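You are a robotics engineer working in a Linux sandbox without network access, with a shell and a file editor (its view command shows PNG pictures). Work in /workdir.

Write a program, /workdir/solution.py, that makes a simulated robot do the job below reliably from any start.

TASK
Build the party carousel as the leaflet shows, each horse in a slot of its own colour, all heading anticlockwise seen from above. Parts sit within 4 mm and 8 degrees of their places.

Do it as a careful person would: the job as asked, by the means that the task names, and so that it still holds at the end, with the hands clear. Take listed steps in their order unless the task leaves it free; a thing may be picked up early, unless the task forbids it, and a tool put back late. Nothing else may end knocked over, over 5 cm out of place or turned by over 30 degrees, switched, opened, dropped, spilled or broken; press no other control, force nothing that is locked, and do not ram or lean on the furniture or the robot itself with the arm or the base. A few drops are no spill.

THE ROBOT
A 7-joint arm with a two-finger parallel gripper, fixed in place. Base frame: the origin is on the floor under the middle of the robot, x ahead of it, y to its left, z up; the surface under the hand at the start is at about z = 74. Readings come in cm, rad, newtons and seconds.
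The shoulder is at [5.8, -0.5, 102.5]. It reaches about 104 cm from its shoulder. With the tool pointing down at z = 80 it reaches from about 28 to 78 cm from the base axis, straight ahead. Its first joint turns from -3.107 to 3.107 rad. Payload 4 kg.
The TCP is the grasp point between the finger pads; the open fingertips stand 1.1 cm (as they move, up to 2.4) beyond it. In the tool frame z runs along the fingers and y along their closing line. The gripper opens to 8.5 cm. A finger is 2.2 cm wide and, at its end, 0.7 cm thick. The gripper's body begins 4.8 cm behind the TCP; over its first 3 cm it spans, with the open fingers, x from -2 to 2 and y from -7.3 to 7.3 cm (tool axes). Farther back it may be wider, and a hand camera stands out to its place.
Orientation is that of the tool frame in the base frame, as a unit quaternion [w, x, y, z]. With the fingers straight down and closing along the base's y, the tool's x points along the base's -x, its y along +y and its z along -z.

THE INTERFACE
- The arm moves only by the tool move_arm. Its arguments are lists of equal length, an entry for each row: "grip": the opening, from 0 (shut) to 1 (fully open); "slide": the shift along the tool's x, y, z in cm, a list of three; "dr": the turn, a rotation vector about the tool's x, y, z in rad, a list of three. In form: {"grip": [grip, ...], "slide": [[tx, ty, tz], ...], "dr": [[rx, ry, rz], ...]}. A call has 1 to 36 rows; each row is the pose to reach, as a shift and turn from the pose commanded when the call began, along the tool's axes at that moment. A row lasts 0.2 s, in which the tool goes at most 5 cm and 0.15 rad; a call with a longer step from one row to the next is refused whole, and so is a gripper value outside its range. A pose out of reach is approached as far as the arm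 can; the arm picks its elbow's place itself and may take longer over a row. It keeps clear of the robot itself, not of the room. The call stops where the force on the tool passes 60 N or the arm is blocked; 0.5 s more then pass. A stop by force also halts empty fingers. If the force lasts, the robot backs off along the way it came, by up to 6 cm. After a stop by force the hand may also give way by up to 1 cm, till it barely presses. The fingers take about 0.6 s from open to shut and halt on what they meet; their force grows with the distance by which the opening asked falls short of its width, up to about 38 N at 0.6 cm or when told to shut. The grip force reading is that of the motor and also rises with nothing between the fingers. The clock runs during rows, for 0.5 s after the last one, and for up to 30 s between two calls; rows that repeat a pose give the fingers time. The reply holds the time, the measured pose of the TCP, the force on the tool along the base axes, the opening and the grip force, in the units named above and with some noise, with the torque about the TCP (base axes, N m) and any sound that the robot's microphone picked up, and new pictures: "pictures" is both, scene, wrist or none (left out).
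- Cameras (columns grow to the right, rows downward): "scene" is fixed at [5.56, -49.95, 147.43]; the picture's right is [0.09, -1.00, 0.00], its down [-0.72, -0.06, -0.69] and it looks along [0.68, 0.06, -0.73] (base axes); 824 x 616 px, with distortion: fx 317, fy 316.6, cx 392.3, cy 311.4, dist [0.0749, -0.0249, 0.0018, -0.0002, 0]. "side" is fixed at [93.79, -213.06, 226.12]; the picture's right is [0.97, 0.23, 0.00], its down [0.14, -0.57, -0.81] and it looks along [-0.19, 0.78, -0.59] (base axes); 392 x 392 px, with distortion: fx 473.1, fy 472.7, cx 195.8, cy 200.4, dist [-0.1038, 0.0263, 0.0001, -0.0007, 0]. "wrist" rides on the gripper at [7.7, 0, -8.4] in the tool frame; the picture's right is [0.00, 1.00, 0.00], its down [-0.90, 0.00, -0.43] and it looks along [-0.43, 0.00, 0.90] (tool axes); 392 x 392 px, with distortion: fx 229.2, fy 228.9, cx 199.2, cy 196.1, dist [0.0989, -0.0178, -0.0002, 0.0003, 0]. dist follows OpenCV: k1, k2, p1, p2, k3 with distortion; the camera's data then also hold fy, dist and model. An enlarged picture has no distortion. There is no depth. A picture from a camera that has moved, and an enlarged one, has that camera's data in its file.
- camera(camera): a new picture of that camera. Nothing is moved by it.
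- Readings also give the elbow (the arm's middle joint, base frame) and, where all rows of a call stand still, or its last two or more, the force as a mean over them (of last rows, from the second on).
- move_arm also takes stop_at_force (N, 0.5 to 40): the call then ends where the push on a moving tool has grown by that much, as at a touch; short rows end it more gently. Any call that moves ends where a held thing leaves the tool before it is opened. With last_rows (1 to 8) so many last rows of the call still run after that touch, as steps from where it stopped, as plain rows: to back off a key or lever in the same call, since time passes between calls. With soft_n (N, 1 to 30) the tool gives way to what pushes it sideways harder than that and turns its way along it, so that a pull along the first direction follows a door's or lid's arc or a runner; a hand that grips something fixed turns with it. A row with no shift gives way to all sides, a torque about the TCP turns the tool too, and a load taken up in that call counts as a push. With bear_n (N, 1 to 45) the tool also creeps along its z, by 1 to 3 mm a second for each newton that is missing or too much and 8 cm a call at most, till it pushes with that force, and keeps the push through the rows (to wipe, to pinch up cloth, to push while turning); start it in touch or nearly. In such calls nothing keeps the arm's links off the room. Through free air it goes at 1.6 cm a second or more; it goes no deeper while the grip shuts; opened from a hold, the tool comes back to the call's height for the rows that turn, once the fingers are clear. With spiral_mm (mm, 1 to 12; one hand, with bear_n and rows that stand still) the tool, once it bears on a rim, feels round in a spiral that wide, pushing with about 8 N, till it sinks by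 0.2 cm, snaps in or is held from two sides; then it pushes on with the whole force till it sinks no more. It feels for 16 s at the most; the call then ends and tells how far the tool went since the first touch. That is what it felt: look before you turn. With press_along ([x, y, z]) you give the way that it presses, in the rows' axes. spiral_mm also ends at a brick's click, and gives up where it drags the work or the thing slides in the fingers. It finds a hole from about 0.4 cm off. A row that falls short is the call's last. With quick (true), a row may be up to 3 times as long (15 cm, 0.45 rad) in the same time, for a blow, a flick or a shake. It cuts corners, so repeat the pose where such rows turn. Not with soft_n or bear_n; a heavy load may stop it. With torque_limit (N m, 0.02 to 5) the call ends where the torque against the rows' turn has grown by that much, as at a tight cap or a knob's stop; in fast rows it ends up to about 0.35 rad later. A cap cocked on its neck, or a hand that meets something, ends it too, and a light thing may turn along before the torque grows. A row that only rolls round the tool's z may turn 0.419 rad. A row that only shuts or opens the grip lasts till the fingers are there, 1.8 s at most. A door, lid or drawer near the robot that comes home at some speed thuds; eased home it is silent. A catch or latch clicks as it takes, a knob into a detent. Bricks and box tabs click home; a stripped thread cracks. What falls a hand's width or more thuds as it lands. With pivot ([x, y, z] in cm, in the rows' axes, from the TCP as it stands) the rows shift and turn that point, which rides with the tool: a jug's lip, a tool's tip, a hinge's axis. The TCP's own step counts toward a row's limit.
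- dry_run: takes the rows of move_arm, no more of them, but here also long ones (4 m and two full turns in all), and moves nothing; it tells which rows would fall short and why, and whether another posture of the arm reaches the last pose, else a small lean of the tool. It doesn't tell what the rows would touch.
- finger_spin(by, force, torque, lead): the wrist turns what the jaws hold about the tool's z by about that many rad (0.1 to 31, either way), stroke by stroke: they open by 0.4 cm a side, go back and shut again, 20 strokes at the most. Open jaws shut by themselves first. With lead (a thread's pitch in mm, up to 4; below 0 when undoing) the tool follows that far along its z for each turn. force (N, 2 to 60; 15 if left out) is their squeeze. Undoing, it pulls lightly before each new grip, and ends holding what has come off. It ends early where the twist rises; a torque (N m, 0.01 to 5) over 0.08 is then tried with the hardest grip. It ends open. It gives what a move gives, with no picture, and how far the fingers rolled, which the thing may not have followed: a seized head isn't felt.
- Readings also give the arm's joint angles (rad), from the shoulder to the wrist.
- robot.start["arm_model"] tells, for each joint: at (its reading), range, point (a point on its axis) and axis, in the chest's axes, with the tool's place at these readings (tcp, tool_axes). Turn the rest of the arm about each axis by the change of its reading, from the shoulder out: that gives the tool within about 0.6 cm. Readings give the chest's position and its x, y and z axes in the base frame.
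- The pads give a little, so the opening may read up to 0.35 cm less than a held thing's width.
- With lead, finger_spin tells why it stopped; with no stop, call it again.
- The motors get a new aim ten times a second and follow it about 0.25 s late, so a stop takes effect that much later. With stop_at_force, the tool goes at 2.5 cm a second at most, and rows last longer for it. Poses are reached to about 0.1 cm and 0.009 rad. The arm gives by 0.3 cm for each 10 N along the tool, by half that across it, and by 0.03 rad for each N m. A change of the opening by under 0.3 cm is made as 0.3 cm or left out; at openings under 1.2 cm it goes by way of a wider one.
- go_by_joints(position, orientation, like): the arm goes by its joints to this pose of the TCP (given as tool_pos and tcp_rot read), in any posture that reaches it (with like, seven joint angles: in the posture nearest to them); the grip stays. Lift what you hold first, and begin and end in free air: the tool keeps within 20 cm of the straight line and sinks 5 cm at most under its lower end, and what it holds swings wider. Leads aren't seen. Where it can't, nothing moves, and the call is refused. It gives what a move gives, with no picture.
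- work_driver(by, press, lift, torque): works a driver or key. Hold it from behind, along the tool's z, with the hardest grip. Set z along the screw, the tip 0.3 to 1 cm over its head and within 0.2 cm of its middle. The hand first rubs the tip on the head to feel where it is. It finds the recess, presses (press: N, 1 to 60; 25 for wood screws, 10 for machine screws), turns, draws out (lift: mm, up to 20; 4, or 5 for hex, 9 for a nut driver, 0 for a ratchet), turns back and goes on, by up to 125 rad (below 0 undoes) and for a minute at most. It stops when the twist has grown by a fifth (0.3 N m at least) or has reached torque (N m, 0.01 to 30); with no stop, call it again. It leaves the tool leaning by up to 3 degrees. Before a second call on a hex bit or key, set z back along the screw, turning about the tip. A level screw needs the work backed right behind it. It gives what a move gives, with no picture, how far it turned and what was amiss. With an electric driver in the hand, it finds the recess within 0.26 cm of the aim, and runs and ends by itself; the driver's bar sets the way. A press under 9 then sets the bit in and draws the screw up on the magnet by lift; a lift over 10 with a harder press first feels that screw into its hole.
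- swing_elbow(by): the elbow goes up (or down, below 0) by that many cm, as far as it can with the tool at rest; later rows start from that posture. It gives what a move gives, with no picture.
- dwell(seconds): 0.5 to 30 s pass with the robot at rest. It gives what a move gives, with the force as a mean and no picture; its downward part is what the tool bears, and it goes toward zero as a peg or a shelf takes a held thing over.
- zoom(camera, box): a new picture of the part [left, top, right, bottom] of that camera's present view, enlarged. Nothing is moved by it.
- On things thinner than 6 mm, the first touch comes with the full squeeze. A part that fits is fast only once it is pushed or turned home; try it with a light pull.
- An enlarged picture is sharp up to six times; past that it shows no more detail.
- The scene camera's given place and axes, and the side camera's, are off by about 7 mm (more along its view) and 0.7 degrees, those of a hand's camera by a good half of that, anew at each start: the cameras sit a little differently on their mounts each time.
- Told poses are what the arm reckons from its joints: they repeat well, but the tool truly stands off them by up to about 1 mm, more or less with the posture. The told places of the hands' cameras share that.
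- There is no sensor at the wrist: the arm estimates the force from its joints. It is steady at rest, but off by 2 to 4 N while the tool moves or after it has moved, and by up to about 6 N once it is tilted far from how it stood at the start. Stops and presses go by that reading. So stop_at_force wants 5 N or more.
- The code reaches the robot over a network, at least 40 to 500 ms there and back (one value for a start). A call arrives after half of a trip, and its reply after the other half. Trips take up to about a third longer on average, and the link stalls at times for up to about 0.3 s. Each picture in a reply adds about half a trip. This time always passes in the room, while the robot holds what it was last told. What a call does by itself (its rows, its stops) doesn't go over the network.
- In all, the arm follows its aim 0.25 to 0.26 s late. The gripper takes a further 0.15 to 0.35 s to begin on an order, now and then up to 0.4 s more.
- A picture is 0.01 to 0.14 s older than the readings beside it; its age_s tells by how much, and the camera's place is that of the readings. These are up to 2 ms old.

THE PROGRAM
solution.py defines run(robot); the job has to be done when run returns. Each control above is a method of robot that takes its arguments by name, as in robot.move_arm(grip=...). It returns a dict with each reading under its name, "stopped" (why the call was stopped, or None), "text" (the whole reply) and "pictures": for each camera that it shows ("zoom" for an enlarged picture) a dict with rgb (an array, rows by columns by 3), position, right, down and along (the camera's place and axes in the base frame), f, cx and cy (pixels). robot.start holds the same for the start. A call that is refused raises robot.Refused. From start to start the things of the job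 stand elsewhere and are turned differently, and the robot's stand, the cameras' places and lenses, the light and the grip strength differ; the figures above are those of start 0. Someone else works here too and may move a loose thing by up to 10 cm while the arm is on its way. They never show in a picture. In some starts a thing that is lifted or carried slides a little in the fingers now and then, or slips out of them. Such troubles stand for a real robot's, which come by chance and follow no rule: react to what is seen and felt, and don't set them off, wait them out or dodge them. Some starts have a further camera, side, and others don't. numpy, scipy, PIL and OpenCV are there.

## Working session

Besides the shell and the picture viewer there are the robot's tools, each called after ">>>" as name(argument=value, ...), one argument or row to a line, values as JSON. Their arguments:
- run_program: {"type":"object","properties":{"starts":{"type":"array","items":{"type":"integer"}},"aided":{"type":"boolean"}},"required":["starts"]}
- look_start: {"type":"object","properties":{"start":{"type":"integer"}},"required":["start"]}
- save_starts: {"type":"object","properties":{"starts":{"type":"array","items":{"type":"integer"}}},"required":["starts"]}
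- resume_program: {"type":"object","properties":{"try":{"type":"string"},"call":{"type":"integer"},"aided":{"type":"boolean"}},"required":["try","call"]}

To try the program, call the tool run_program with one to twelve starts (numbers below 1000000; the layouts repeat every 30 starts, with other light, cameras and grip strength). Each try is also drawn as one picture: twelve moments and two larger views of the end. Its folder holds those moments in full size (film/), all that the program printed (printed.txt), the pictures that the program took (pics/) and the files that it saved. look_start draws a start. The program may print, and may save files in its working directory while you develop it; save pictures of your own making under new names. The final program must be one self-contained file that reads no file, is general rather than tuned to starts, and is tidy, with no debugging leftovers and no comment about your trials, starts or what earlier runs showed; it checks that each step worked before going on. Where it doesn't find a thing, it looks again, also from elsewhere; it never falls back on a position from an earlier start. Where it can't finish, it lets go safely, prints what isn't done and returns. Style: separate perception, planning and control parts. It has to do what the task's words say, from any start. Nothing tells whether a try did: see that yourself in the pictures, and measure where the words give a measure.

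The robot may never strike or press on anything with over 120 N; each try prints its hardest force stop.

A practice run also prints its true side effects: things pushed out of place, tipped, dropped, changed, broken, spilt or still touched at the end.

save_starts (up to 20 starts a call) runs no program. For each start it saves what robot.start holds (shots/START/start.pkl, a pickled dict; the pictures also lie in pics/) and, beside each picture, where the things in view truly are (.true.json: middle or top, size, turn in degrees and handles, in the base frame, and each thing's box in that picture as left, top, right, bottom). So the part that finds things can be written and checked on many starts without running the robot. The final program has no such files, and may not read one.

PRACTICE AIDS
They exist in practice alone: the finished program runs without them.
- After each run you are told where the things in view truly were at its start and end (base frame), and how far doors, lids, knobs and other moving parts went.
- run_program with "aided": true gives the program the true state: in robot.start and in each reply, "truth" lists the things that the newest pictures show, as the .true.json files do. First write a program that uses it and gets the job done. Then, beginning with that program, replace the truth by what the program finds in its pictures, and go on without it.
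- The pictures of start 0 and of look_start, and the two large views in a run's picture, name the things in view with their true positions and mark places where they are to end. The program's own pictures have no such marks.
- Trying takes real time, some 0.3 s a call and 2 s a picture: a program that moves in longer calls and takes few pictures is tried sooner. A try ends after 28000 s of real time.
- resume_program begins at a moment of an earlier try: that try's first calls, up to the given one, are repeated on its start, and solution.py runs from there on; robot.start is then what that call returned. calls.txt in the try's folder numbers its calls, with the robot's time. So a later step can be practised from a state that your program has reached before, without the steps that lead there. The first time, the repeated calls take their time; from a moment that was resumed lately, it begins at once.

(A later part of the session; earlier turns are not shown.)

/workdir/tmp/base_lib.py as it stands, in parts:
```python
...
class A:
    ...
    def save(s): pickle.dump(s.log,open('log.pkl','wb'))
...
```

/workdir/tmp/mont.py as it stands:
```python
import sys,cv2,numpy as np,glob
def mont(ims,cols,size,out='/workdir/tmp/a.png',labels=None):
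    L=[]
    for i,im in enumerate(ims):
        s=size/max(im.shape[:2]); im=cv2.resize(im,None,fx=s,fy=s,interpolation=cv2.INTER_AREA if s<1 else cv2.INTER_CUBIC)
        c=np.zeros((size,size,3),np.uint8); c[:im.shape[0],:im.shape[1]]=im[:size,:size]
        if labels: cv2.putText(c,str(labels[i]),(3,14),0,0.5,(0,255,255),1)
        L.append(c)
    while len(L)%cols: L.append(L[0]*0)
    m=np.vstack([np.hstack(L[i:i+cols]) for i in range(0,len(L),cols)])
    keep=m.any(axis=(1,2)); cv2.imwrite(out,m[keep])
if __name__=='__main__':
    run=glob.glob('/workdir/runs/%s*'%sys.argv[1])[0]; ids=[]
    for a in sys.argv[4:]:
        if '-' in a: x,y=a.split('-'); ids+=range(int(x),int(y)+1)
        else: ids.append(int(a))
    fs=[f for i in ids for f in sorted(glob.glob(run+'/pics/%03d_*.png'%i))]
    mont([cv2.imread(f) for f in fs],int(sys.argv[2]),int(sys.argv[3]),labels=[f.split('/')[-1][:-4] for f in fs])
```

```bash
mkdir -p /workdir/dev; cd /workdir/dev; cat > p0_head.py <<'E'
"""Builds the party carousel in the order of its leaflet.

Lengths are in cm, angles in rad, forces in N. A pose is a 4 x 4 matrix in the
robot's base frame unless its name says otherwise. The file has five parts:
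geometry, the shapes of the parts, perception, planning, control and the job.
"""
import itertools
from collections import namedtuple

import cv2
import numpy as np
from scipy import ndimage
from scipy.spatial import cKDTree
from scipy.spatial.transform import Rotation

E
cat > p1_geometry.py <<'E'

# =============================================================================
# Geometry
# =============================================================================

UP = np.array([0.0, 0.0, 1.0])


def turn(vector):
    """The rotation matrix of a rotation vector."""
    return cv2.Rodrigues(np.asarray(vector, float))[0]


def turn_vector(rotation):
    return Rotation.from_matrix(rotation).as_rotvec()


def frame(origin=(0, 0, 0), rotation=None, yaw=0.0):
    pose = np.eye(4)
    pose[:3, :3] = turn(UP * yaw) if rotation is None else rotation
    pose[:3, 3] = origin
    return pose


def inverse(pose):
    return frame(-pose[:3, :3].T @ pose[:3, 3], pose[:3, :3].T)


def apply(pose, points):
    return np.asarray(points, float) @ pose[:3, :3].T + pose[:3, 3]


def shifted(pose, shift):
    return frame(pose[:3, 3] + shift, pose[:3, :3])


def nudged(pose, twist, about):
    """The pose turned by twist[3:] about a point and shifted by twist[:3]."""
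    rotation = turn(twist[3:])
    return frame(about + twist[:3] - rotation @ about, rotation) @ pose


def unit(vector):
    vector = np.asarray(vector, float)
    return vector / np.maximum(np.linalg.norm(vector, axis=-1, keepdims=True), 1e-12)


def wrap(angle, period=2 * np.pi):
    return (angle + period / 2) % period - period / 2


def yaw_of(pose):
    return np.arctan2(pose[1, 0], pose[0, 0])


def lean_of(pose):
    """The angle between the pose's z axis and the vertical."""
    return np.arccos(np.clip(pose[2, 2], -1, 1))


def gap(first, second):
    """The distance and the angle between two poses."""
    return (np.linalg.norm(first[:3, 3] - second[:3, 3]),
            np.linalg.norm(turn_vector(first[:3, :3].T @ second[:3, :3])))


class Mesh:
    """Coloured triangles, with the edges that can show in a picture."""

    def __init__(self, *solids):
        triangles = np.concatenate([solid[0] for solid in solids])
        colours = np.concatenate([solid[1] for solid in solids])
        normals = np.cross(triangles[:, 1] - triangles[:, 0], triangles[:, 2] - triangles[:, 0])
        solid = np.linalg.norm(normals, axis=1) > 1e-7
        self.triangles, self.colours, self.normals = triangles[solid], colours[solid], unit(normals[solid])
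        corners = self.triangles.reshape(-1, 3)
        self.centre = (corners.min(0) + corners.max(0)) / 2
        self.radius = np.linalg.norm(corners - self.centre, axis=1).max()
        ids = np.unique(corners.round(5) + 0.0, axis=0, return_inverse=True)[1].reshape(-1, 3)
        users = {}
        for face, corner in itertools.product(range(len(ids)), range(3)):
            key = frozenset((ids[face, corner], ids[face, (corner + 1) % 3]))
            users.setdefault(key, []).append((face, corner))
        face, corner, other = np.array([(*used[0], used[-1][0]) for used in users.values()]).T
        self.edges = np.stack([self.triangles[face, corner], self.triangles[face, (corner + 1) % 3]], 1)
        self.sides = np.c_[face, other]
        self.sharp = ((face == other) | (self.colours[face] != self.colours[other])
                      | ((self.normals[face] * self.normals[other]).sum(1) < 0.85))


def circle(radius, z, count=32):
    angles = np.arange(count) * 2 * np.pi / count
    return np.c_[radius * np.cos(angles), radius * np.sin(angles), np.full(count, float(z))]


def oblong(half_x, half_y, z, count=4):
    """A rectangle's rim: its corners, or as many points as a circle that it is joined to."""
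    if count == 4:
        rim = np.array([[1, -1], [1, 1], [-1, 1], [-1, -1]], float)
    else:
        rim = circle(1, 0, count)[:, :2]
        rim /= np.abs(rim).max(1, keepdims=True)
    return np.c_[rim * [half_x, half_y], np.full(count, float(z))]


def loft(rings, colour):
    """The skin over rings listed up the outside. colour is broadcast to (bands, points of a ring)."""
    low, high = np.array(rings[:-1]), np.array(rings[1:])
    low_next, high_next = np.roll(low, -1, 1), np.roll(high, -1, 1)
    triangles = np.concatenate([np.stack([low, low_next, high_next], 2), np.stack([low, high_next, high], 2)])
    return triangles.reshape(-1, 3, 3), np.tile(np.broadcast_to(colour, low.shape[:2]).ravel(), 2)


def lathe(profile, colour, count=32):
    return loft([circle(radius, z, count) for radius, z in profile], colour)


def stack(profile, colour):
    return loft([oblong(*section) for section in profile], colour)


def block(half_x, half_y, low, high, colour):
    return stack([(0, 0, low), (half_x, half_y, low), (half_x, half_y, high), (0, 0, high)], colour)


def plate(outline, half_thickness, colour):
    """An outline, anticlockwise in (x, z), given thickness along y."""
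    outline = np.array(outline, float)
    left, ears = list(range(len(outline))), []
    while len(left) > 2:
        for k in range(len(left)):
            ear = [left[k - 2], left[k - 1], left[k]]
            (ax, az), (bx, bz) = outline[ear[1:]] - outline[ear[0]]
            corners = outline[ear].astype(np.float32)
            if ax * bz > az * bx and all(cv2.pointPolygonTest(corners, outline[i].tolist(), False) < 0
                                         for i in left if i not in ear):
                break
        ears.append(ear)
        left.remove(ear[1])
    front, back = (np.insert(outline, 1, y, 1) for y in (-half_thickness, half_thickness))
    triangles = np.concatenate([front[ears], back[ears][:, ::-1], loft([back, front], colour)[0]])
    return triangles, np.full(len(triangles), colour)


def placed(solid, pose):
    return apply(pose, solid[0]), solid[1]

E
cat > p3_camera.py <<'E'

# =============================================================================
# Perception: cameras, colours and the fitting of shapes to pictures
# =============================================================================

WHITE = np.array([1.07, 1.0, 0.89], np.float32)

# For each colour: its hue, the spread of that hue and the range of its saturation.
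HUES = {TABLE: (212, 22, 0.20, 0.64), BLUE: (212, 16, 0.62, 1.5), GOLD: (45, 8, 0.33, 1.5),
        WOOD: (29, 7, 0.25, 0.80), RED: (354, 10, 0.58, 1.5), PINK: (332, 12, 0.22, 0.68),
        GREEN: (132, 28, 0.28, 1.5)}


def likeness(rgb):
    """How much each pixel looks like each colour, from 0 to 1, along a new last axis."""
    balanced = (rgb / WHITE).astype(np.float32).reshape(-1, 1, 3)
    hue, saturation, value = cv2.cvtColor(balanced, cv2.COLOR_RGB2HSV).reshape(-1, 3).T

    def rise(x, at, width):
        return np.clip((x - at) / width + 0.5, 0, 1)

    like = np.zeros((len(hue), ANY + 1), np.float32)
    lit = rise(value, 22, 20)
    for colour, (middle, spread, least, most) in HUES.items():
        like[:, colour] = (np.exp(-0.5 * (wrap(hue - middle, 360) / spread) ** 2) * lit
                           * rise(saturation, least, 0.14) * rise(-saturation, -most, 0.14))
    like[:, CREAM] = rise(-saturation, -0.22, 0.16) * rise(value, 55, 40)
    like[:, DARK] = rise(-value, -60, 40) * rise(-saturation, -0.4, 0.3)
    like[:, MOTLEY] = 1 - like[:, TABLE]
    like[:, ANY] = 1
    return like.reshape(*rgb.shape[:-1], -1)


class Mount:
    """By how much a camera truly sits off its told place, in its own axes."""

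    def __init__(self, spread):
        self.twist = np.zeros(6)
        self.spread = np.array(spread, float)


class View:
    """A picture with the camera that took it and the robot's own bodies at that moment."""

    def __init__(self, picture, mount, robot_bodies=()):
        self.rgb = np.asarray(picture["rgb"], np.float32)
        self.size = np.array(self.rgb.shape[1::-1])
        axes = np.array([picture["right"], picture["down"], picture["along"]], float).T
        self.told = frame(picture["position"], Rotation.from_matrix(axes).as_matrix())
        self.focal = np.array([picture["f"], picture.get("fy", picture["f"])], float)
        self.middle = np.array([picture["cx"], picture["cy"]], float) - 0.5
        self.distortion = np.array(picture.get("dist", np.zeros(5)), float)
        self.mount = mount
        self.robot_bodies = list(robot_bodies)
        self._colours = None

    @property
    def pose(self):
        return self.told @ frame(self.mount.twist[:3], turn(self.mount.twist[3:]))

    @property
    def colours(self):
        if self._colours is None:
            self._colours = likeness(cv2.GaussianBlur(self.rgb, (0, 0), 0.6))
        return self._colours

    def project(self, points):
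        """The pixels of points; far outside the picture for those that the lens can't show."""
        local = apply(inverse(self.pose), points)
        flat = local[..., :2] / np.maximum(local[..., 2:], 1e-3)
        x, y = np.moveaxis(np.clip(flat, -3, 3), -1, 0)
        k1, k2, p1, p2, k3 = self.distortion
        r2 = x * x + y * y
        radial = np.where(r2 < 3.2, 1 + r2 * (k1 + r2 * (k2 + r2 * k3)), 9)
        bent = np.stack([x * radial + 2 * p1 * x * y + p2 * (r2 + 2 * x * x),
                         y * radial + 2 * p2 * x * y + p1 * (r2 + 2 * y * y)], -1)
        return bent * self.focal + self.middle

    def shows(self, pixels, border=2):
        return ((pixels >= border) & (pixels <= self.size - 1 - border)).all(-1)

    def on_level(self, pixels, z):
        """Where the pixels' rays meet the level z."""
        flat = ((np.asarray(pixels, float) - self.middle) / self.focal).reshape(-1, 1, 2)
        flat = cv2.undistortPoints(flat, np.eye(3), self.distortion).reshape(-1, 2)
        pose = self.pose
        rays = np.c_[flat, np.ones(len(flat))] @ pose[:3, :3].T
        return pose[:3, 3] + rays * ((z - pose[2, 3]) / np.minimum(rays[:, 2], -1e-3))[:, None]

    def pixel_size(self, points):
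        return np.linalg.norm(points - self.told[:3, 3], axis=-1) / self.focal[0]

    def colour_at(self, pixels, colours):
        column, row = np.moveaxis(np.clip(np.rint(pixels), 0, self.size - 1).astype(int), -1, 0)
        return self.colours[row, column, colours]


def cast(eye, points, bodies):
    """For rays from the eye through the points: the share of the way to the first hit, and its colour."""
    rays = (points - eye).astype(np.float32)
    directions = unit(rays)
    nearness, colours = np.zeros(len(rays)), np.full(len(rays), ANY)
    for mesh, pose in bodies:
        centre = apply(pose, mesh.centre) - eye
        reach = np.linalg.norm(centre)
        near = np.arange(len(rays))
        if reach > mesh.radius:
            near = near[directions @ centre > np.sqrt(reach ** 2 - mesh.radius ** 2)]
        if not len(near):
            continue
        corners = apply(pose, mesh.triangles) - eye
        duals = np.cross(np.roll(corners, -1, 1), np.roll(corners, -2, 1))
        volume = (duals[:, 0] * corners[:, 0]).sum(1)
        facing = volume < -1e-9
        if not facing.any():
            continue
        duals = (duals[facing] / volume[facing, None, None]).astype(np.float32)
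        a, b, c = (rays[near] @ duals[:, k].T for k in range(3))
        hits = np.where(np.minimum(np.minimum(a, b), c) >= -1e-5, a + b + c, 0)
        first = hits.argmax(1)
        hit = hits[np.arange(len(near)), first]
        nearer = hit > nearness[near]
        nearness[near[nearer]] = hit[nearer]
        colours[near[nearer]] = mesh.colours[facing][first[nearer]]
    return 1 / np.maximum(nearness, 1e-9), colours


Outline = namedtuple("Outline", "points across left right")


def outline(view, mesh, pose, others, count=300, apart=0.0):
    """Points on a body's edges that the view shows, in the body's frame, with the colours on their sides.

    across leads from each point to where its right colour lies, at least `apart` off.
    """
    eye = view.pose[:3, 3]
    local_eye = apply(inverse(pose), eye)
    facing = ((local_eye - mesh.triangles[:, 0]) * mesh.normals).sum(1)[mesh.sides] > 0
    edges = mesh.edges[(mesh.sharp & facing.any(1)) | (facing[:, 0] != facing[:, 1])]
    ends = view.project(apply(pose, edges))
    edges = edges[(ends.max(1) > 0).all(1) & (ends.min(1) < view.size).all(1)]
    lengths = np.linalg.norm(np.diff(unit(edges - local_eye), axis=1)[:, 0], axis=1)
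    total = np.cumsum(np.r_[0, lengths])
    count = int(min(count, total[-1] * view.focal[0] / 2))
    at = (np.arange(count) + 0.5) / max(count, 1) * total[-1]
    index = np.searchsorted(total, at) - 1
    start, along = edges[index, 0], edges[index, 1] - edges[index, 0]
    points = start + along * ((at - total[index]) / lengths[index])[:, None]
    world = apply(pose, points)
    across = unit(np.cross(along, points - local_eye)) * np.maximum(1.8 * view.pixel_size(world), apart)[:, None]
    probes = np.concatenate([world, apply(pose, points - across), apply(pose, points + across)])
    share, colours = cast(eye, probes, [(mesh, pose), *others, *view.robot_bodies])
    share, (_, left, right) = share.reshape(3, -1), colours.reshape(3, -1)
    seen = (((1 - share[0]) * np.linalg.norm(world - eye, axis=1) < 0.05) & view.shows(view.project(world))
            & (left != HIDDEN) & (right != HIDDEN))
    return Outline(points[seen], across[seen], left[seen], right[seen])


def side_likeness(like, own, opposite):
    """How well colours suit a side; where the side's colour is unknown, it has to differ from the opposite one."""
    rows = np.arange(len(own))
    return np.where((own == ANY)[:, None], 1 - like[rows, :, opposite], like[rows, :, own])


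Matches = namedtuple("Matches", "points pixels normals weights telling")


def match_edges(view, line, pose, reach):
    """Seeks each outline point's edge in the picture, up to `reach` cm across it."""
    world = apply(pose, line.points)
    pixels = view.project(world)
    ahead = view.project(apply(pose, line.points + line.across)) - pixels
    along = np.cross(line.across @ pose[:3, :3].T, unit(world - view.pose[:3, 3]))
    normals = unit((view.project(world + along) - pixels) @ [[0, 1], [-1, 0]])
    normals *= np.sign((normals * ahead).sum(1, keepdims=True))
    span = max(reach / np.median(view.pixel_size(world)), 2.5)
    step = max(1.0, span / 14)
    offsets = np.arange(-np.ceil(span / step) - 3, np.ceil(span / step) + 4) * step
    spots = (pixels[:, None] + normals[:, None] * offsets[:, None]).astype(np.float32)
    image = cv2.GaussianBlur(view.rgb, (0, 0), 0.6 * step)
    profile = cv2.remap(image, spots, None, cv2.INTER_LINEAR, borderMode=cv2.BORDER_REPLICATE)
    like = likeness(profile)
    left = side_likeness(like, line.left, line.right)
    right = side_likeness(like, line.right, line.left)
    suits = np.maximum(left[:, :-6], left[:, 1:-5]) * np.maximum(right[:, 5:-1], right[:, 6:])
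    slope = np.linalg.norm(profile[:, 2:] - profile[:, :-2], axis=2)[:, 1:-1]
    before, here, after = slope[:, :-2], slope[:, 1:-1], slope[:, 2:]
    peak = (here >= before) & (here > after) & (here > 7)
    score = peak * here / (here + 25) * (0.08 + suits) * np.exp(-0.5 * (offsets[3:-3] / span) ** 2)
    rows, best = np.arange(len(pixels)), score.argmax(1)
    before, here, after = before[rows, best], here[rows, best], after[rows, best]
    offset = offsets[3:-3][best] + step * 0.5 * (after - before) / np.maximum(2 * here - before - after, 1e-6)
    telling = line.left != line.right
    weights = score[rows, best] * np.where(telling, 1, 0.4)
    return Matches(line.points, pixels + normals * offset[:, None], normals, weights, telling)


def misfit(view, matches, pose):
    return ((view.project(apply(pose, matches.points)) - matches.pixels) * matches.normals).sum(1)


def spreads(shift=(0, 0, 0), tilt=0.0, spin=0.0):
    """Twists, one a row, by which a pose may be off: shifts along x, y, z, tilts and a spin about z."""
    twists = np.diag([*shift, tilt, tilt, spin]).astype(float)
    return twists[twists.any(1)]


class Guess:
    """A body's pose as it is being fitted. It may move along `freedoms`, each row a likely amount."""

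    def __init__(self, mesh, pose, freedoms, about=None, carriers=None):
        self.mesh, self.start, self.freedoms = mesh, pose, np.reshape(freedoms, (-1, 6))
        self.about = apply(pose, mesh.centre) if about is None else about
        self.amounts = np.zeros(len(self.freedoms))
        self.carriers = carriers or {}
        self.agreement, self.count = 0.0, 0
        self.covariance = np.eye(len(self.amounts))

    @property
    def pose(self):
        return nudged(self.start, self.amounts @ self.freedoms, self.about)

    def pose_in(self, view):
        """The pose when the view was taken: a held body has since been carried along."""
        return self.carriers[view] @ self.pose if view in self.carriers else self.pose

    def doubt(self, point):
        """The standard deviations along x, y and z of a point that rides with the body."""
        moves = self.freedoms[:, :3] + np.cross(self.freedoms[:, 3:], point - self.about)
        return np.sqrt(np.diag(moves.T @ self.covariance @ moves))


def fit(views, guesses, others, reaches=(0.5, 0.25, 0.1, 0.04), mounts=(), count=300):
    """Moves the guesses, and the given camera mounts, till their edges lie on those of the pictures."""
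    unknowns = [(guess.amounts, np.ones(len(guess.amounts))) for guess in guesses]
    unknowns += [(mount.twist, mount.spread) for mount in mounts]
    bounds = np.cumsum([0] + [len(values) for values, _ in unknowns])
    pairs = []
    for reach in reaches:
        pairs = []
        for view, (k, guess) in itertools.product(views, enumerate(guesses)):
            rest = others + [(other.mesh, other.pose_in(view)) for other in guesses if other is not guess]
            line = outline(view, guess.mesh, guess.pose_in(view), rest, count)
            if len(line.points) >= 6:
                size = np.median(view.pixel_size(apply(guess.pose_in(view), line.points)))
                moving = [k] + [len(guesses) + m for m, mount in enumerate(mounts) if mount is view.mount]
                pairs.append((view, guess, match_edges(view, line, guess.pose_in(view), reach), size, moving))
        for share in (0.8, 0.4, 0.25):
            normal = np.eye(bounds[-1])
            pull = -np.concatenate([values / scale for values, scale in unknowns])
            for view, guess, matches, size, moving in pairs:
                errors = misfit(view, matches, guess.pose_in(view))
                jacobian = np.zeros((len(errors), bounds[-1]))
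                for k in moving:
                    values, scale = unknowns[k]
                    for i in range(len(values)):
                        values[i] += 1e-3 * scale[i]
                        jacobian[:, bounds[k] + i] = (misfit(view, matches, guess.pose_in(view)) - errors) * 1e3
                        values[i] -= 1e-3 * scale[i]
                width = max(share * reach / size, 0.7)
                weights = matches.weights / (1 + (errors / width) ** 2) ** 2 / (1 + (0.03 / size) ** 2)
                normal += jacobian.T @ (jacobian * weights[:, None])
                pull -= jacobian.T @ (errors * weights)
            covariance = np.linalg.inv(normal)
            for k, (values, scale) in enumerate(unknowns):
                values += (covariance @ pull)[bounds[k]:bounds[k + 1]] * scale
    for k, guess in enumerate(guesses):
        verdicts = [((np.abs(misfit(view, matches, guess.pose_in(view))) < max(1.0, 0.04 / size))
                     & (matches.weights > 0.15))[matches.telling]
                    for view, owner, matches, size, _ in pairs if owner is guess]
        verdicts = np.concatenate(verdicts + [np.zeros(0)])
        guess.count, guess.agreement = len(verdicts), verdicts.sum() / max(len(verdicts), 12)
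        guess.covariance = covariance[bounds[k]:bounds[k + 1], bounds[k]:bounds[k + 1]]
    return pairs

E
cat > ../tmp/geo.py <<'E'
import sys,json,glob,pickle
sys.path.insert(0,'/workdir/tmp')
exec(open('/workdir/dev/p0_head.py').read()); exec(open('/workdir/dev/p1_geometry.py').read())
TABLE,CREAM,GOLD,WOOD,RED,PINK,GREEN,BLUE,DARK,MOTLEY,HIDDEN,ANY=range(12)
exec(open('/workdir/dev/p3_camera.py').read())
from mont import mont
WM=Mount([.4,.4,.6,.008,.008,.008]); SM=Mount([.7,.7,1.1,.013,.013,.013])
def load(run,i,mount=None):
    f=glob.glob(f'/workdir/runs/{run}*/pics/{i:03d}_*.json')[0]
    p=json.load(open(f)); p['rgb']=cv2.imread(f[:-5]+'.png')[...,::-1]
    v=View(p,mount or (SM if p['rgb'].shape[1]>400 else WM)); v.name=i; return v
TAB=(Mesh(block(150,150,70,74,TABLE)),np.eye(4))
def draw(view,bodies,others=(),k=2):
    im=cv2.resize(view.rgb[...,::-1].clip(0,255).astype(np.uint8),None,fx=k,fy=k,interpolation=cv2.INTER_CUBIC)
    for m,T in bodies:
        L=outline(view,m,T,[b for b in list(bodies)+list(others) if b[1] is not T],900)
        for u in view.project(apply(T,L.points)): cv2.circle(im,tuple(np.rint(((u+.5)*k-.5)*16).astype(int)),14,(0,255,0),-1,cv2.LINE_AA,4)
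    return im
def rectify(view,T,xr,yr,res=100,plane='xz',off=0):
    a,b=np.meshgrid(np.arange(xr[0],xr[1],1/res),np.arange(yr[1],yr[0],-1/res))
    P=np.stack([a,0*a+off,b] if plane=='xz' else [a,b,0*a+off],-1)
    im=cv2.remap(view.rgb,view.project(apply(T,P)).astype(np.float32),None,cv2.INTER_CUBIC)[...,::-1].clip(0,255).astype(np.uint8).copy()
    for x in np.arange(np.ceil(xr[0]),xr[1]): cv2.line(im,(int((x-xr[0])*res),0),(int((x-xr[0])*res),9999),(255,255,255),1); cv2.putText(im,'%g'%x,(int((x-xr[0])*res)+2,30),0,.5,(0,255,255))
    for y in np.arange(np.ceil(yr[0]),yr[1]): cv2.line(im,(0,int((yr[1]-y)*res)),(9999,int((yr[1]-y)*res)),(255,255,255),1); cv2.putText(im,'%g'%y,(2,int((yr[1]-y)*res)-2),0,.5,(0,255,255))
    return im
def geofit(build,D,free,views,guesses,mounts=(),reaches=(.5,.3,.2,.1,.05,.04,.03),others=(TAB,),count=900):
    """joint fit of dims and poses; guesses share the mesh"""
    D=dict(D)
    for reach in reaches:
        mesh=build(**D)
        for g in guesses: g.mesh=mesh
        pairs=fit(views,guesses,list(others),reaches=(reach,),mounts=mounts,count=count)
        E=mesh.edges; d=E[:,1]-E[:,0]
        dE={k:(build(**{**D,k:D[k]+1e-3}).edges-E)/1e-3 for k in free}
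        unk=[(g.amounts,np.ones(len(g.amounts))) for g in guesses]+[(m.twist,m.spread) for m in mounts]
        rows=[]
        for v,g,M,size,mv in pairs:
            t=np.clip(((M.points[:,None]-E[None,:,0])*d).sum(2)/(d*d).sum(1),0,1)
            dist=np.linalg.norm(E[None,:,0]+t[...,None]*d-M.points[:,None],axis=2); i=dist.argmin(1); t=t[np.arange(len(i)),i][:,None]
            e=misfit(v,M,g.pose); J=[]
            for k in free:
                dp=dE[k][i,0]*(1-t)+dE[k][i,1]*t
                J.append((misfit(v,M._replace(points=M.points+dp*1e-3),g.pose)-e)*1e3*0.3)
            for vals,sc in unk:
                for j in range(len(vals)):
                    vals[j]+=1e-3*sc[j]; J.append((misfit(v,M,g.pose)-e)*1e3); vals[j]-=1e-3*sc[j]
            rows.append((e,np.array(J).T,M.weights/(1+(0.02/size)**2),size))
        x=np.zeros(rows[0][1].shape[1]); x0=np.concatenate([np.zeros(len(free))]+[v/s for v,s in unk])
        for share in (.8,.6,.4,.3,.25):
            N=np.eye(len(x)); b=-x0.copy()
            for e,J,w,size in rows:
                w=w/(1+((e+J@x)/max(.7,share*reach/size))**2)**2; N+=J.T@(J*w[:,None]); b-=J.T@(e*w)
            x=np.linalg.solve(N,b)
        for j,k in enumerate(free): D[k]+=x[j]*0.3
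        j=len(free)
        for vals,sc in unk: vals+=x[j:j+len(vals)]*sc; j+=len(vals)
    sd=np.sqrt(np.diag(np.linalg.inv(N)))*0.3
    print(', '.join(f'{k}={D[k]:.3f}({sd[j]*1000:.0f})' for j,k in enumerate(free)))
    for g in guesses: g.mesh=build(**D); print(' pose',g.pose[:3,3].round(3),round(np.degrees(yaw_of(g.pose)),2),'lean',round(np.degrees(lean_of(g.pose)),2),'agree',round(g.agreement,2))
    for m in mounts: print(' mount',m.twist.round(4))
    print(' med px',[round(float(np.median(np.abs(e[w>0.05]))),2) for e,J,w,s in rows if (w>0.05).any()])
    return D
E
cat > ../tmp/g1.py <<'E'
from geo import *
def base(R=10.5,Rc=10.4,zg=1.0,zt=1.7,zs=3.5,so=2.0,si=1.25,si2=1.1,zc=3.3,ro=7.3,hx=1.25,hy=.8,zh=3.1,ix=.9,iy=.5,ix2=.75,iy2=.35,zhc=2.9):
    S=[lathe([(R,0),(R,zg),(Rc,zg),(Rc,zt),(0,zt)],[[GOLD],[GOLD],[CREAM],[CREAM]],96),
       stack([(so,so,zt),(so,so,zs),(si,si,zs),(si2,si2,zc),(si2,si2,zt)],GOLD)]
    for k in range(6):
        S.append(placed(stack([(hx,hy,zt),(hx,hy,zh),(ix,iy,zh),(ix2,iy2,zhc),(ix2,iy2,zt)],[PINK,BLUE,GREEN][k%3]),frame(yaw=k*np.pi/3)@frame((ro,0,0),yaw=np.pi/2)))
    return Mesh(*S)
import inspect
def defaults(f): return {k:v.default for k,v in inspect.signature(f).parameters.items()}
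if __name__=='__main__':
    import time;t=time.time()
    V=[load('005',i) for b in (5,14,23,32) for i in range(b,b+5)]
    g=Guess(base(),frame((44,-25,74),yaw=-np.pi/2),spreads((.3,.3,0),0,.03))
    fit(V[::5],[g],[TAB],mounts=[WM]); print(WM.twist,g.agreement,time.time()-t)
    D=geofit(base,defaults(base),list(defaults(base)),V,[g],[WM],reaches=(.4,.3,.2,.15,.1,.07,.05,.04,.03))
    print(time.time()-t)
    mont([draw(V[i],[(g.mesh,g.pose)],[TAB]) for i in (1,2,4,8,9,12)],3,600)
E
cd ../tmp; python3 g1.py
```

```text
[ 0.01495271 -0.04968862  0.7643807   0.00571542  0.00583853  0.00322564] 0.5706896551724138 0.3374011516571045
R=11.401(99), Rc=11.069(96), zg=1.871(125), zt=2.741(118), zs=4.567(117), so=1.965(17), si=1.225(11), si2=1.223(11), zc=4.589(117), ro=7.891(68), hx=1.326(12), hy=0.886(8), zh=4.027(117), ix=0.910(9), iy=0.473(5), ix2=0.912(9), iy2=0.473(7), zhc=4.028(117)
 pose [ 43.959 -24.949  74.   ] -89.89 lean 0.0 agree 0.67
 mount [ 0.0283  0.0671 -1.7617 -0.0032  0.0056  0.007 ]
 med px [0.38, 0.25, 0.94, 1.87, 0.49, 0.22, 0.28, 1.34, 0.22, 0.19, 0.21, 0.27, 0.18, 0.18, 0.19, 0.22, 0.52, 0.37, 0.16, 0.24]
15.534129858016968
```

View /workdir/tmp/a.png

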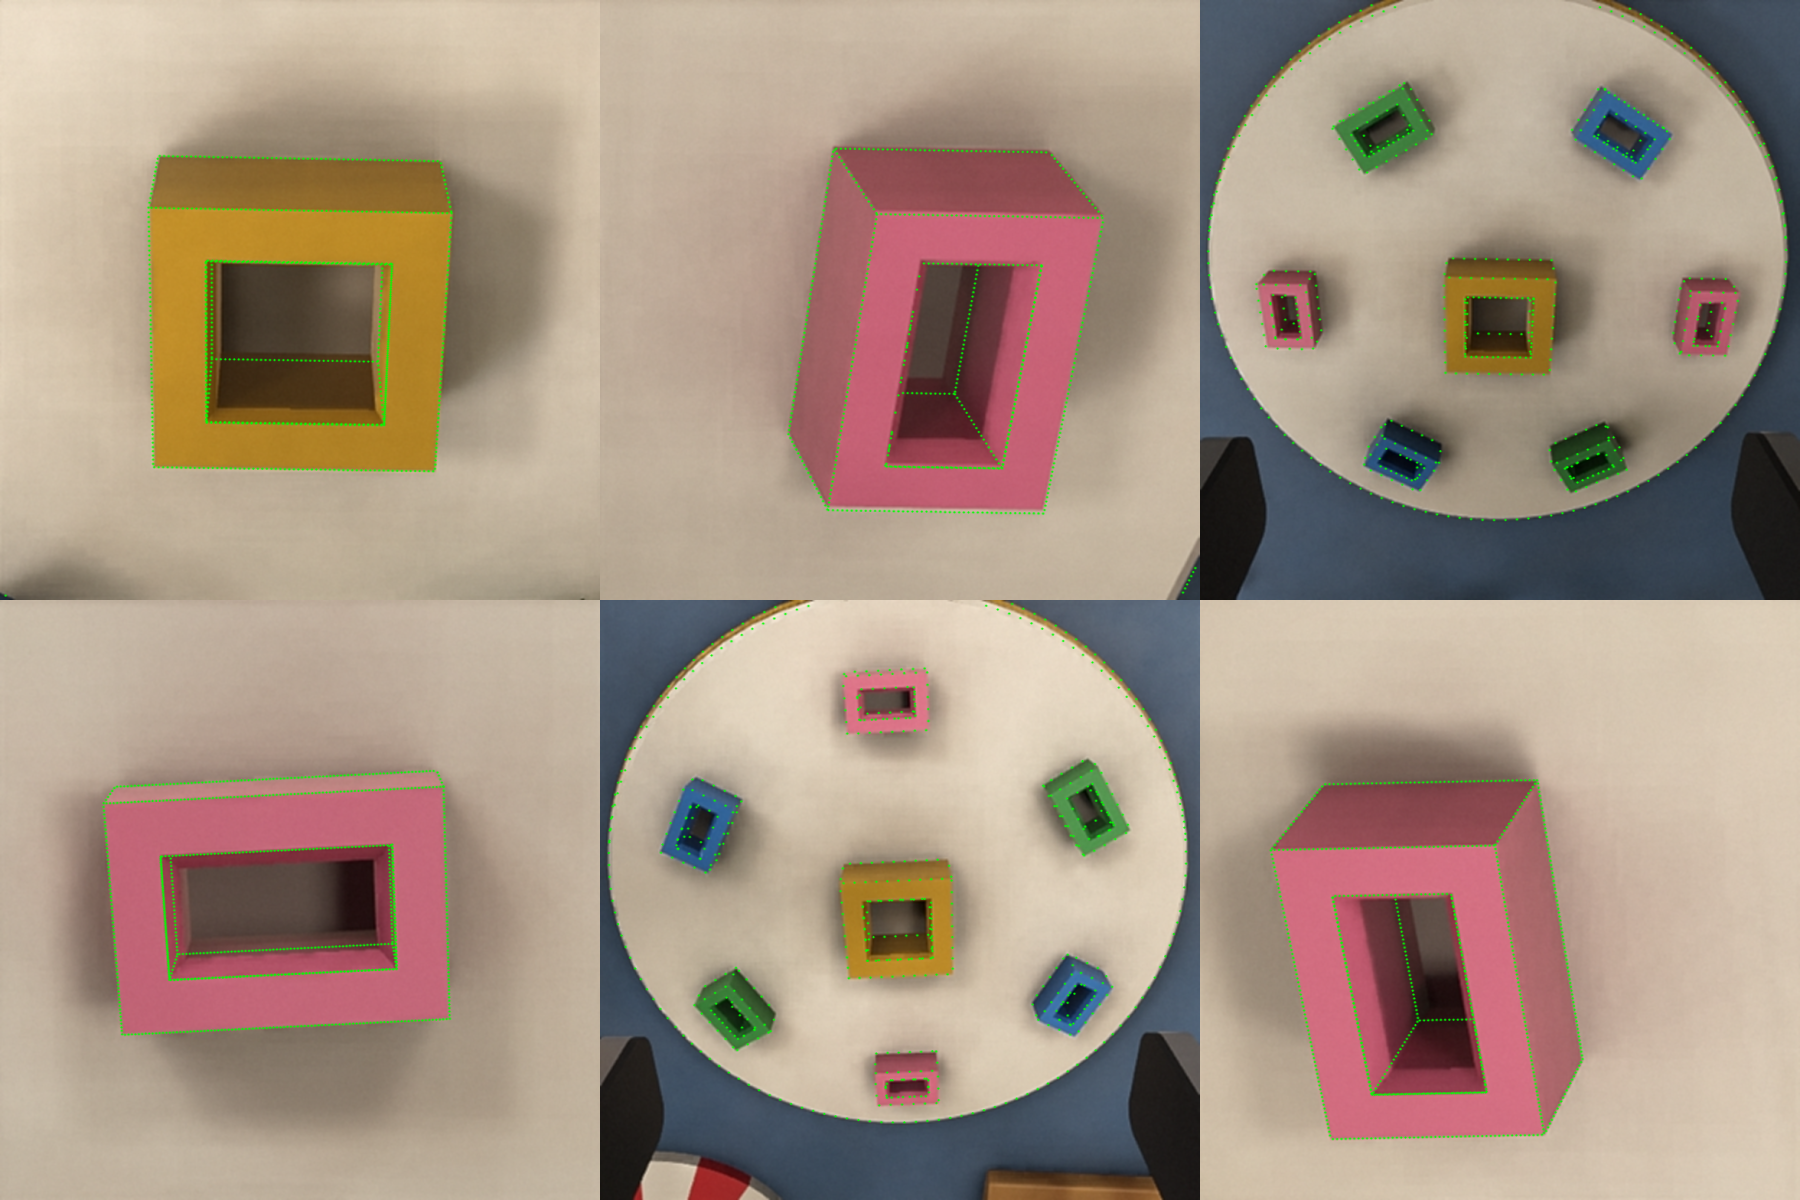

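```bash
cd /workdir/tmp; cat > g2.py <<'E'
from g1 import *
V=[load('005',i) for b in (5,14,23,32) for i in range(b,b+5)]
D=defaults(base); D.update(Rc=10.2,zg=1.0,zt=1.8,so=1.8,si=1.13,si2=1.02,zc=3.3,ro=7.25,hx=1.22,hy=.82,zh=3.0,ix=.84,iy=.44,ix2=.73,iy2=.33,zhc=2.8)
g=Guess(base(**D),frame((44,-25,74),yaw=-np.pi/2),spreads((.3,.3,0),0,.03))
fit(V[::5],[g],[TAB],mounts=[WM]);fit(V,[g],[TAB],mounts=[WM],reaches=(.1,.05))
D=geofit(base,D,[k for k in D if k not in('R','zs')],V,[g],[WM],reaches=(.15,.1,.05,.04,.03,.03))
np.save('wm.npy',WM.twist)
ims=[draw(V[i],[(g.mesh,g.pose)],[TAB]) for i in (1,2,8)]
def deck(R=9.75,Rc=9.6,zt=.4,rh=1.9,zh=1.9,s=1.05,ro=6.4,r1=2.2,r2=1.95,r3=1.8,zr=1.0,zc=.8):
    S=[loft([circle(R,0,96),circle(R,zt,96),circle(Rc,zt,96),circle(rh,zt,96),circle(rh,zh,96),oblong(s,s,zh,96),oblong(s,s,zt,96),oblong(s,s,0,96)],[[GOLD],[GOLD],[CREAM],[GOLD],[GOLD],[GOLD],[CREAM]])]
    for k in range(4): S.append(placed(lathe([(r1,zt),(r1,zr),(r2,zr),(r3,zc),(r3,zt)],GOLD),frame(yaw=np.pi/4+k*np.pi/2)@frame((ro,0,0))))
    return Mesh(*S)
V=[load('005',i) for b in (42,51,60) for i in range(b,b+4)]
g=Guess(deck(),frame((41.5,-51.7,74),yaw=np.radians(-12)),spreads((.3,.3,0),0,.03))
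D=defaults(deck)
D=geofit(deck,D,['zt','rh','s','ro'],V,[g],reaches=(.5,.3,.2))
D=geofit(deck,D,[k for k in D],V,[g],reaches=(.15,.1,.07,.05,.04,.03))
ims+=[draw(V[i],[(g.mesh,g.pose)],[TAB]) for i in (1,2,3)]
mont(ims,3,520)
E
python3 g2.py
```

```text
Rc=10.203(11), zg=1.024(41), zt=1.800(6), so=1.809(2), si=1.132(3), si2=1.026(6), zc=3.286(16), ro=7.273(7), hx=1.223(2), hy=0.818(1), zh=2.979(5), ix=0.830(5), iy=0.437(2), ix2=0.731(6), iy2=0.320(2), zhc=2.800(9)
 pose [ 43.957 -24.95   74.   ] -89.73 lean 0.0 agree 0.74
 mount [-0.0437 -0.3063  1.0329 -0.0027  0.0082  0.0045]
 med px [0.34, 0.24, 0.67, 1.56, 0.36, 0.21, 0.68, 2.32, 0.23, 0.26, 0.21, 0.27, 0.14, 0.72, 0.22, 0.24, 0.93, 0.11, 0.17, 0.3]
zt=0.540(4), rh=1.960(1), s=1.018(2), ro=6.410(2)
 pose [ 41.409 -51.608  74.   ] -11.55 lean 0.0 agree 0.49
 med px [0.85, 0.97, 2.51, 1.07, 0.83, 0.44, 2.71, 1.0, 0.83, 0.47, 2.5, 1.05]
R=9.678(18), Rc=9.682(5), zt=0.526(5), rh=1.964(2), zh=1.876(4), s=1.018(3), ro=6.289(2), r1=2.066(1), r2=1.844(2), r3=1.755(3), zr=1.203(4), zc=1.049(14)
 pose [ 41.403 -51.608  74.   ] -11.75 lean 0.0 agree 0.74
 med px [0.38, 0.48, 0.23, 0.21, 0.27, 0.15, 0.32, 0.26, 0.21, 0.34, 0.2, 0.22]
```

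View /workdir/tmp/a.png

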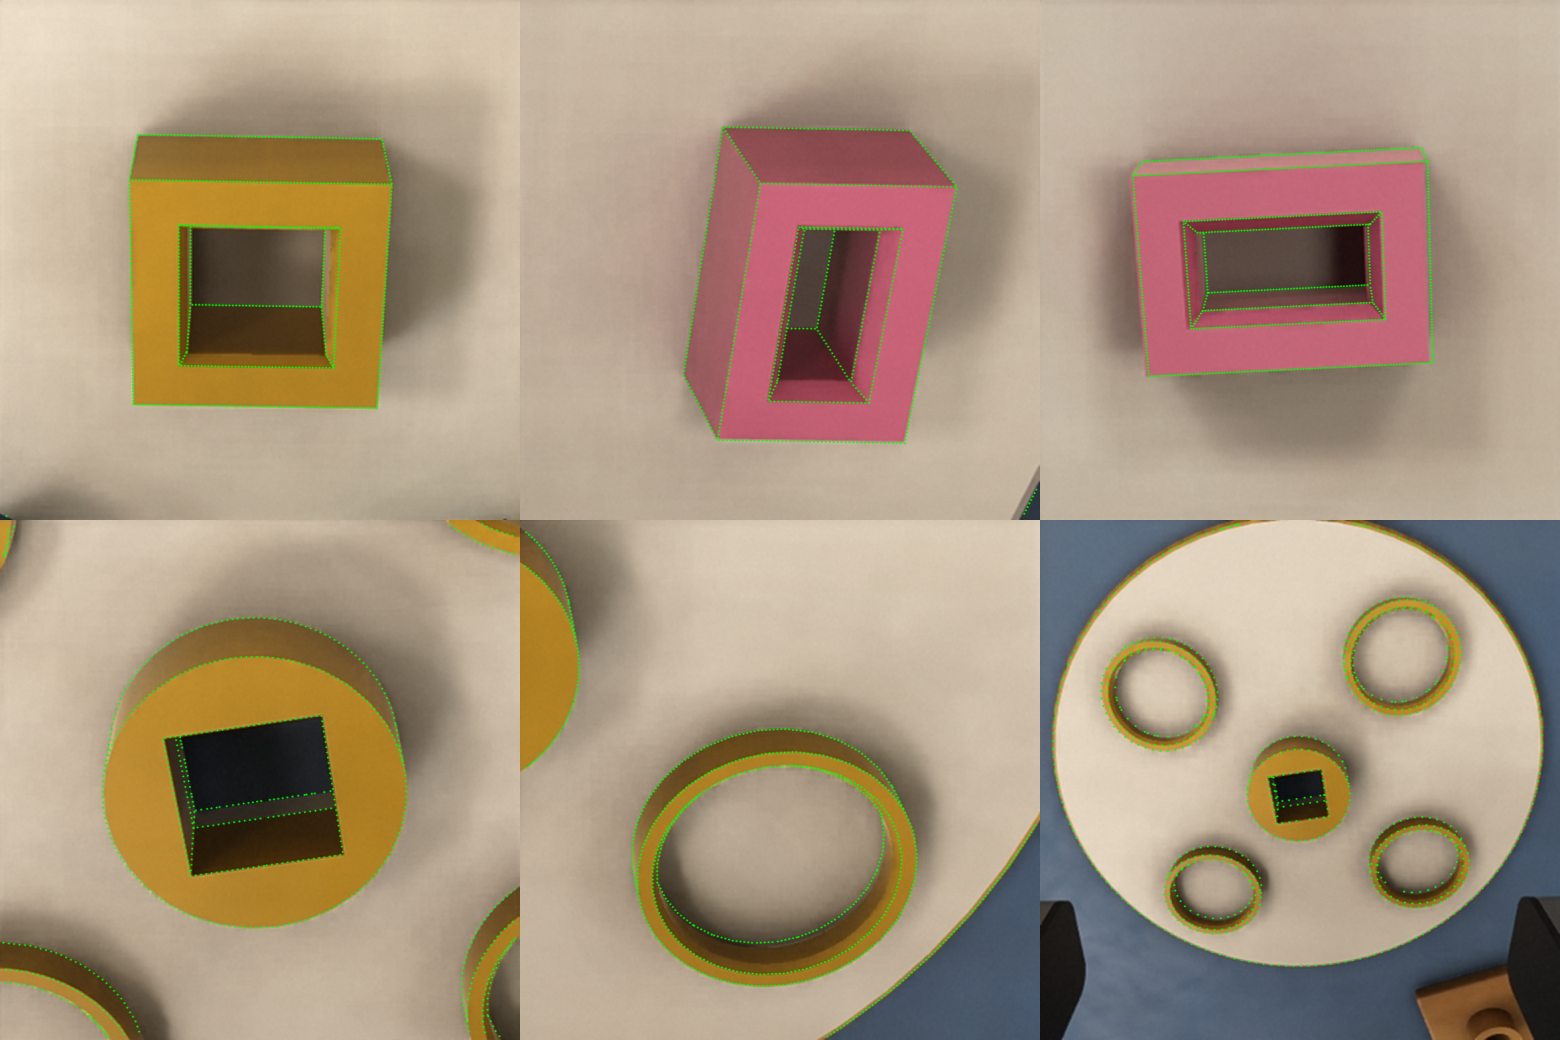

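```bash
cd /workdir/tmp; cat > g3.py <<'E'
from g1 import *
WM.twist[:]=np.load('wm.npy'); WM.twist[2]-=0.1
ims=[]
def run(build,V,T,free1=None,show=(),spin=.05,skip=()):
    D=defaults(build); g=Guess(build(),T,spreads((.3,.3,.1),0,spin))
    print(build.__name__)
    fit(V,[g],[TAB],reaches=(.5,.3))
    D=geofit(build,D,[k for k in D if k not in skip],V,[g],reaches=(.3,.2,.15,.1,.07,.05,.04,.03))
    for i in show: ims.append(draw(V[i],[(g.mesh,g.pose)],[TAB]))
    return g
def canopy(R=6.9,zr=.5,rh=1.6,zc=3.1,zt=4.4,r1=.75,r2=.62,z2=4.2):
    st=np.where(np.arange(64)//4%2,RED,CREAM); go=np.full(64,GOLD)
    return Mesh(lathe([(R,0),(R,zr),(rh,zc),(rh,zt),(r1,zt),(r2,z2),(r2,3.0),(0,3.0)],[st,st,go,go,go,go,go],64))
V=[load('005',i) for b in (69,76,83) for i in range(b,b+3)]
for y in (92,92+22.5):
    g=Guess(canopy(),frame((56.7,-4.8,74),yaw=np.radians(y)),spreads((.3,.3,0),0,.03)); fit(V,[g],[TAB]); print(y,g.agreement,np.degrees(yaw_of(g.pose)))
run(canopy,V,frame((56.7,-4.8,74),yaw=np.radians(92+22.5)),show=(1,7,8),skip=('zt',))
def flag(rp=.6,zp=1.2,rb=.9,zb=2.8,rs=.25,zt=6.0,xt=2.7,zm=5.2,z1=4.4,z2=5.9,h=.1):
    return Mesh(lathe([(0,0),(rp-.1,0),(rp,.2),(rp,zp),(rb,zp),(rb,zb),(rs,zb),(rs,zt),(0,zt)],GOLD),plate([(.2,z1),(xt,zm),(.2,z2)],h,GOLD))
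V=[load('005',i) for i in (91,97,105)]+[load('001',10)][:0]
run(flag,V,frame((62.1+.2,-26.5-.87,74),yaw=np.radians(104)),show=(0,1,2),skip=('zt',))
def jar(r=1.7,z1=3.3,rl=1.72,zt=4.2,z0=2.9):
    return Mesh(lathe([(0,0),(r,0),(r,z1),(rl,z1),(rl,zt),(0,zt)],[[MOTLEY],[MOTLEY],[GOLD],[GOLD],[GOLD]]))
V=[load('005',i) for i in (92,98,106)]
run(jar,V,frame((64.6,-18.3,74)),show=(0,2),spin=0,skip=('z0',))
def column(s=1.0,z1=1.7,r=1.8,z2=10.4,z3=13.6,s2=.8,zt=14.,s0=1.0):
    st=np.where(np.arange(32)//4%2,CREAM,RED)
    return Mesh(lathe([(0,z1),(r,z1),(r,z2),(0,z2)],st),block(s0,s0,0,z1,WOOD),stack([(s,s,z2),(s,s,z3),(s2,s2,zt),(0,0,zt)],WOOD))
V=[load('005',i) for i in (112,113,114,120,121,122)]
run(column,V,frame((66.8,-40.6,74),yaw=np.radians(-111)),show=(1,2,4),skip=('zt',))
def post(r=1.8,z1=5.4,rc=1.7,z2=5.5,rp=.6,z3=6.7,rq=.45,zt=6.9):
    return Mesh(lathe([(0,0),(r,0),(r,z1),(rc,z2),(rp,z2),(rp,z3),(rq,zt),(0,zt)],[[GOLD]]*4+[[WOOD]]*3))
V=[load('006',12)]
run(post,V,frame((67,-61.5,74)),show=(0,),spin=0,skip=('zt','r'))
mont(ims,4,450)
v=load('006',20); T=frame((39.5,3.4,75),yaw=np.radians(-96))
cv2.imwrite('b.png',rectify(v,T,(-3.5,3.5),(-.5,9.7),off=.3))
E
python3 g3.py
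```

```text
92 0.016580903373356205 91.91195930682386
114.5 0.6205128205128205 114.40596557936908
canopy
R=6.802(3), zr=0.619(10), rh=1.559(4), zc=2.899(9), r1=0.735(11), r2=0.766(47), z2=4.209(300)
 pose [56.682 -4.77  74.055] 114.41 lean 0.0 agree 0.77
 med px [0.18, 0.47, 0.25, 0.2, 0.24, 0.2, 0.6, 1.5, 1.5]
flag
rp=0.542(13), zp=1.267(15), rb=0.887(3), zb=2.659(11), rs=0.247(3), xt=2.697(13), zm=5.144(11), z1=4.324(13), z2=5.906(11), h=0.106(4)
 pose [ 62.29  -27.382  73.976] 105.28 lean 0.0 agree 0.68
 med px [0.1, 1.53, 1.83]
jar
r=1.659(2), z1=3.074(6), rl=1.658(3), zt=3.859(8)
 pose [ 64.503 -18.36   74.311] 0.0 lean 0.0 agree 0.51
 med px [1.13, 0.25, 1.14]
column
s=0.979(3), z1=1.853(10), r=1.774(2), z2=10.022(9), z3=13.685(32), s2=0.801(11), s0=0.976(9)
 pose [ 66.762 -40.534  73.941] -110.83 lean 0.0 agree 0.68
 med px [0.25, 0.41, 0.18, 0.33, 1.11, 0.52]
post
z1=5.392(11), rc=1.711(8), z2=5.503(9), rp=0.596(5), z3=6.677(28), rq=0.453(11)
 pose [ 67.2   -61.562  73.872] 0.0 lean 0.0 agree 0.94
 med px [0.14]
```

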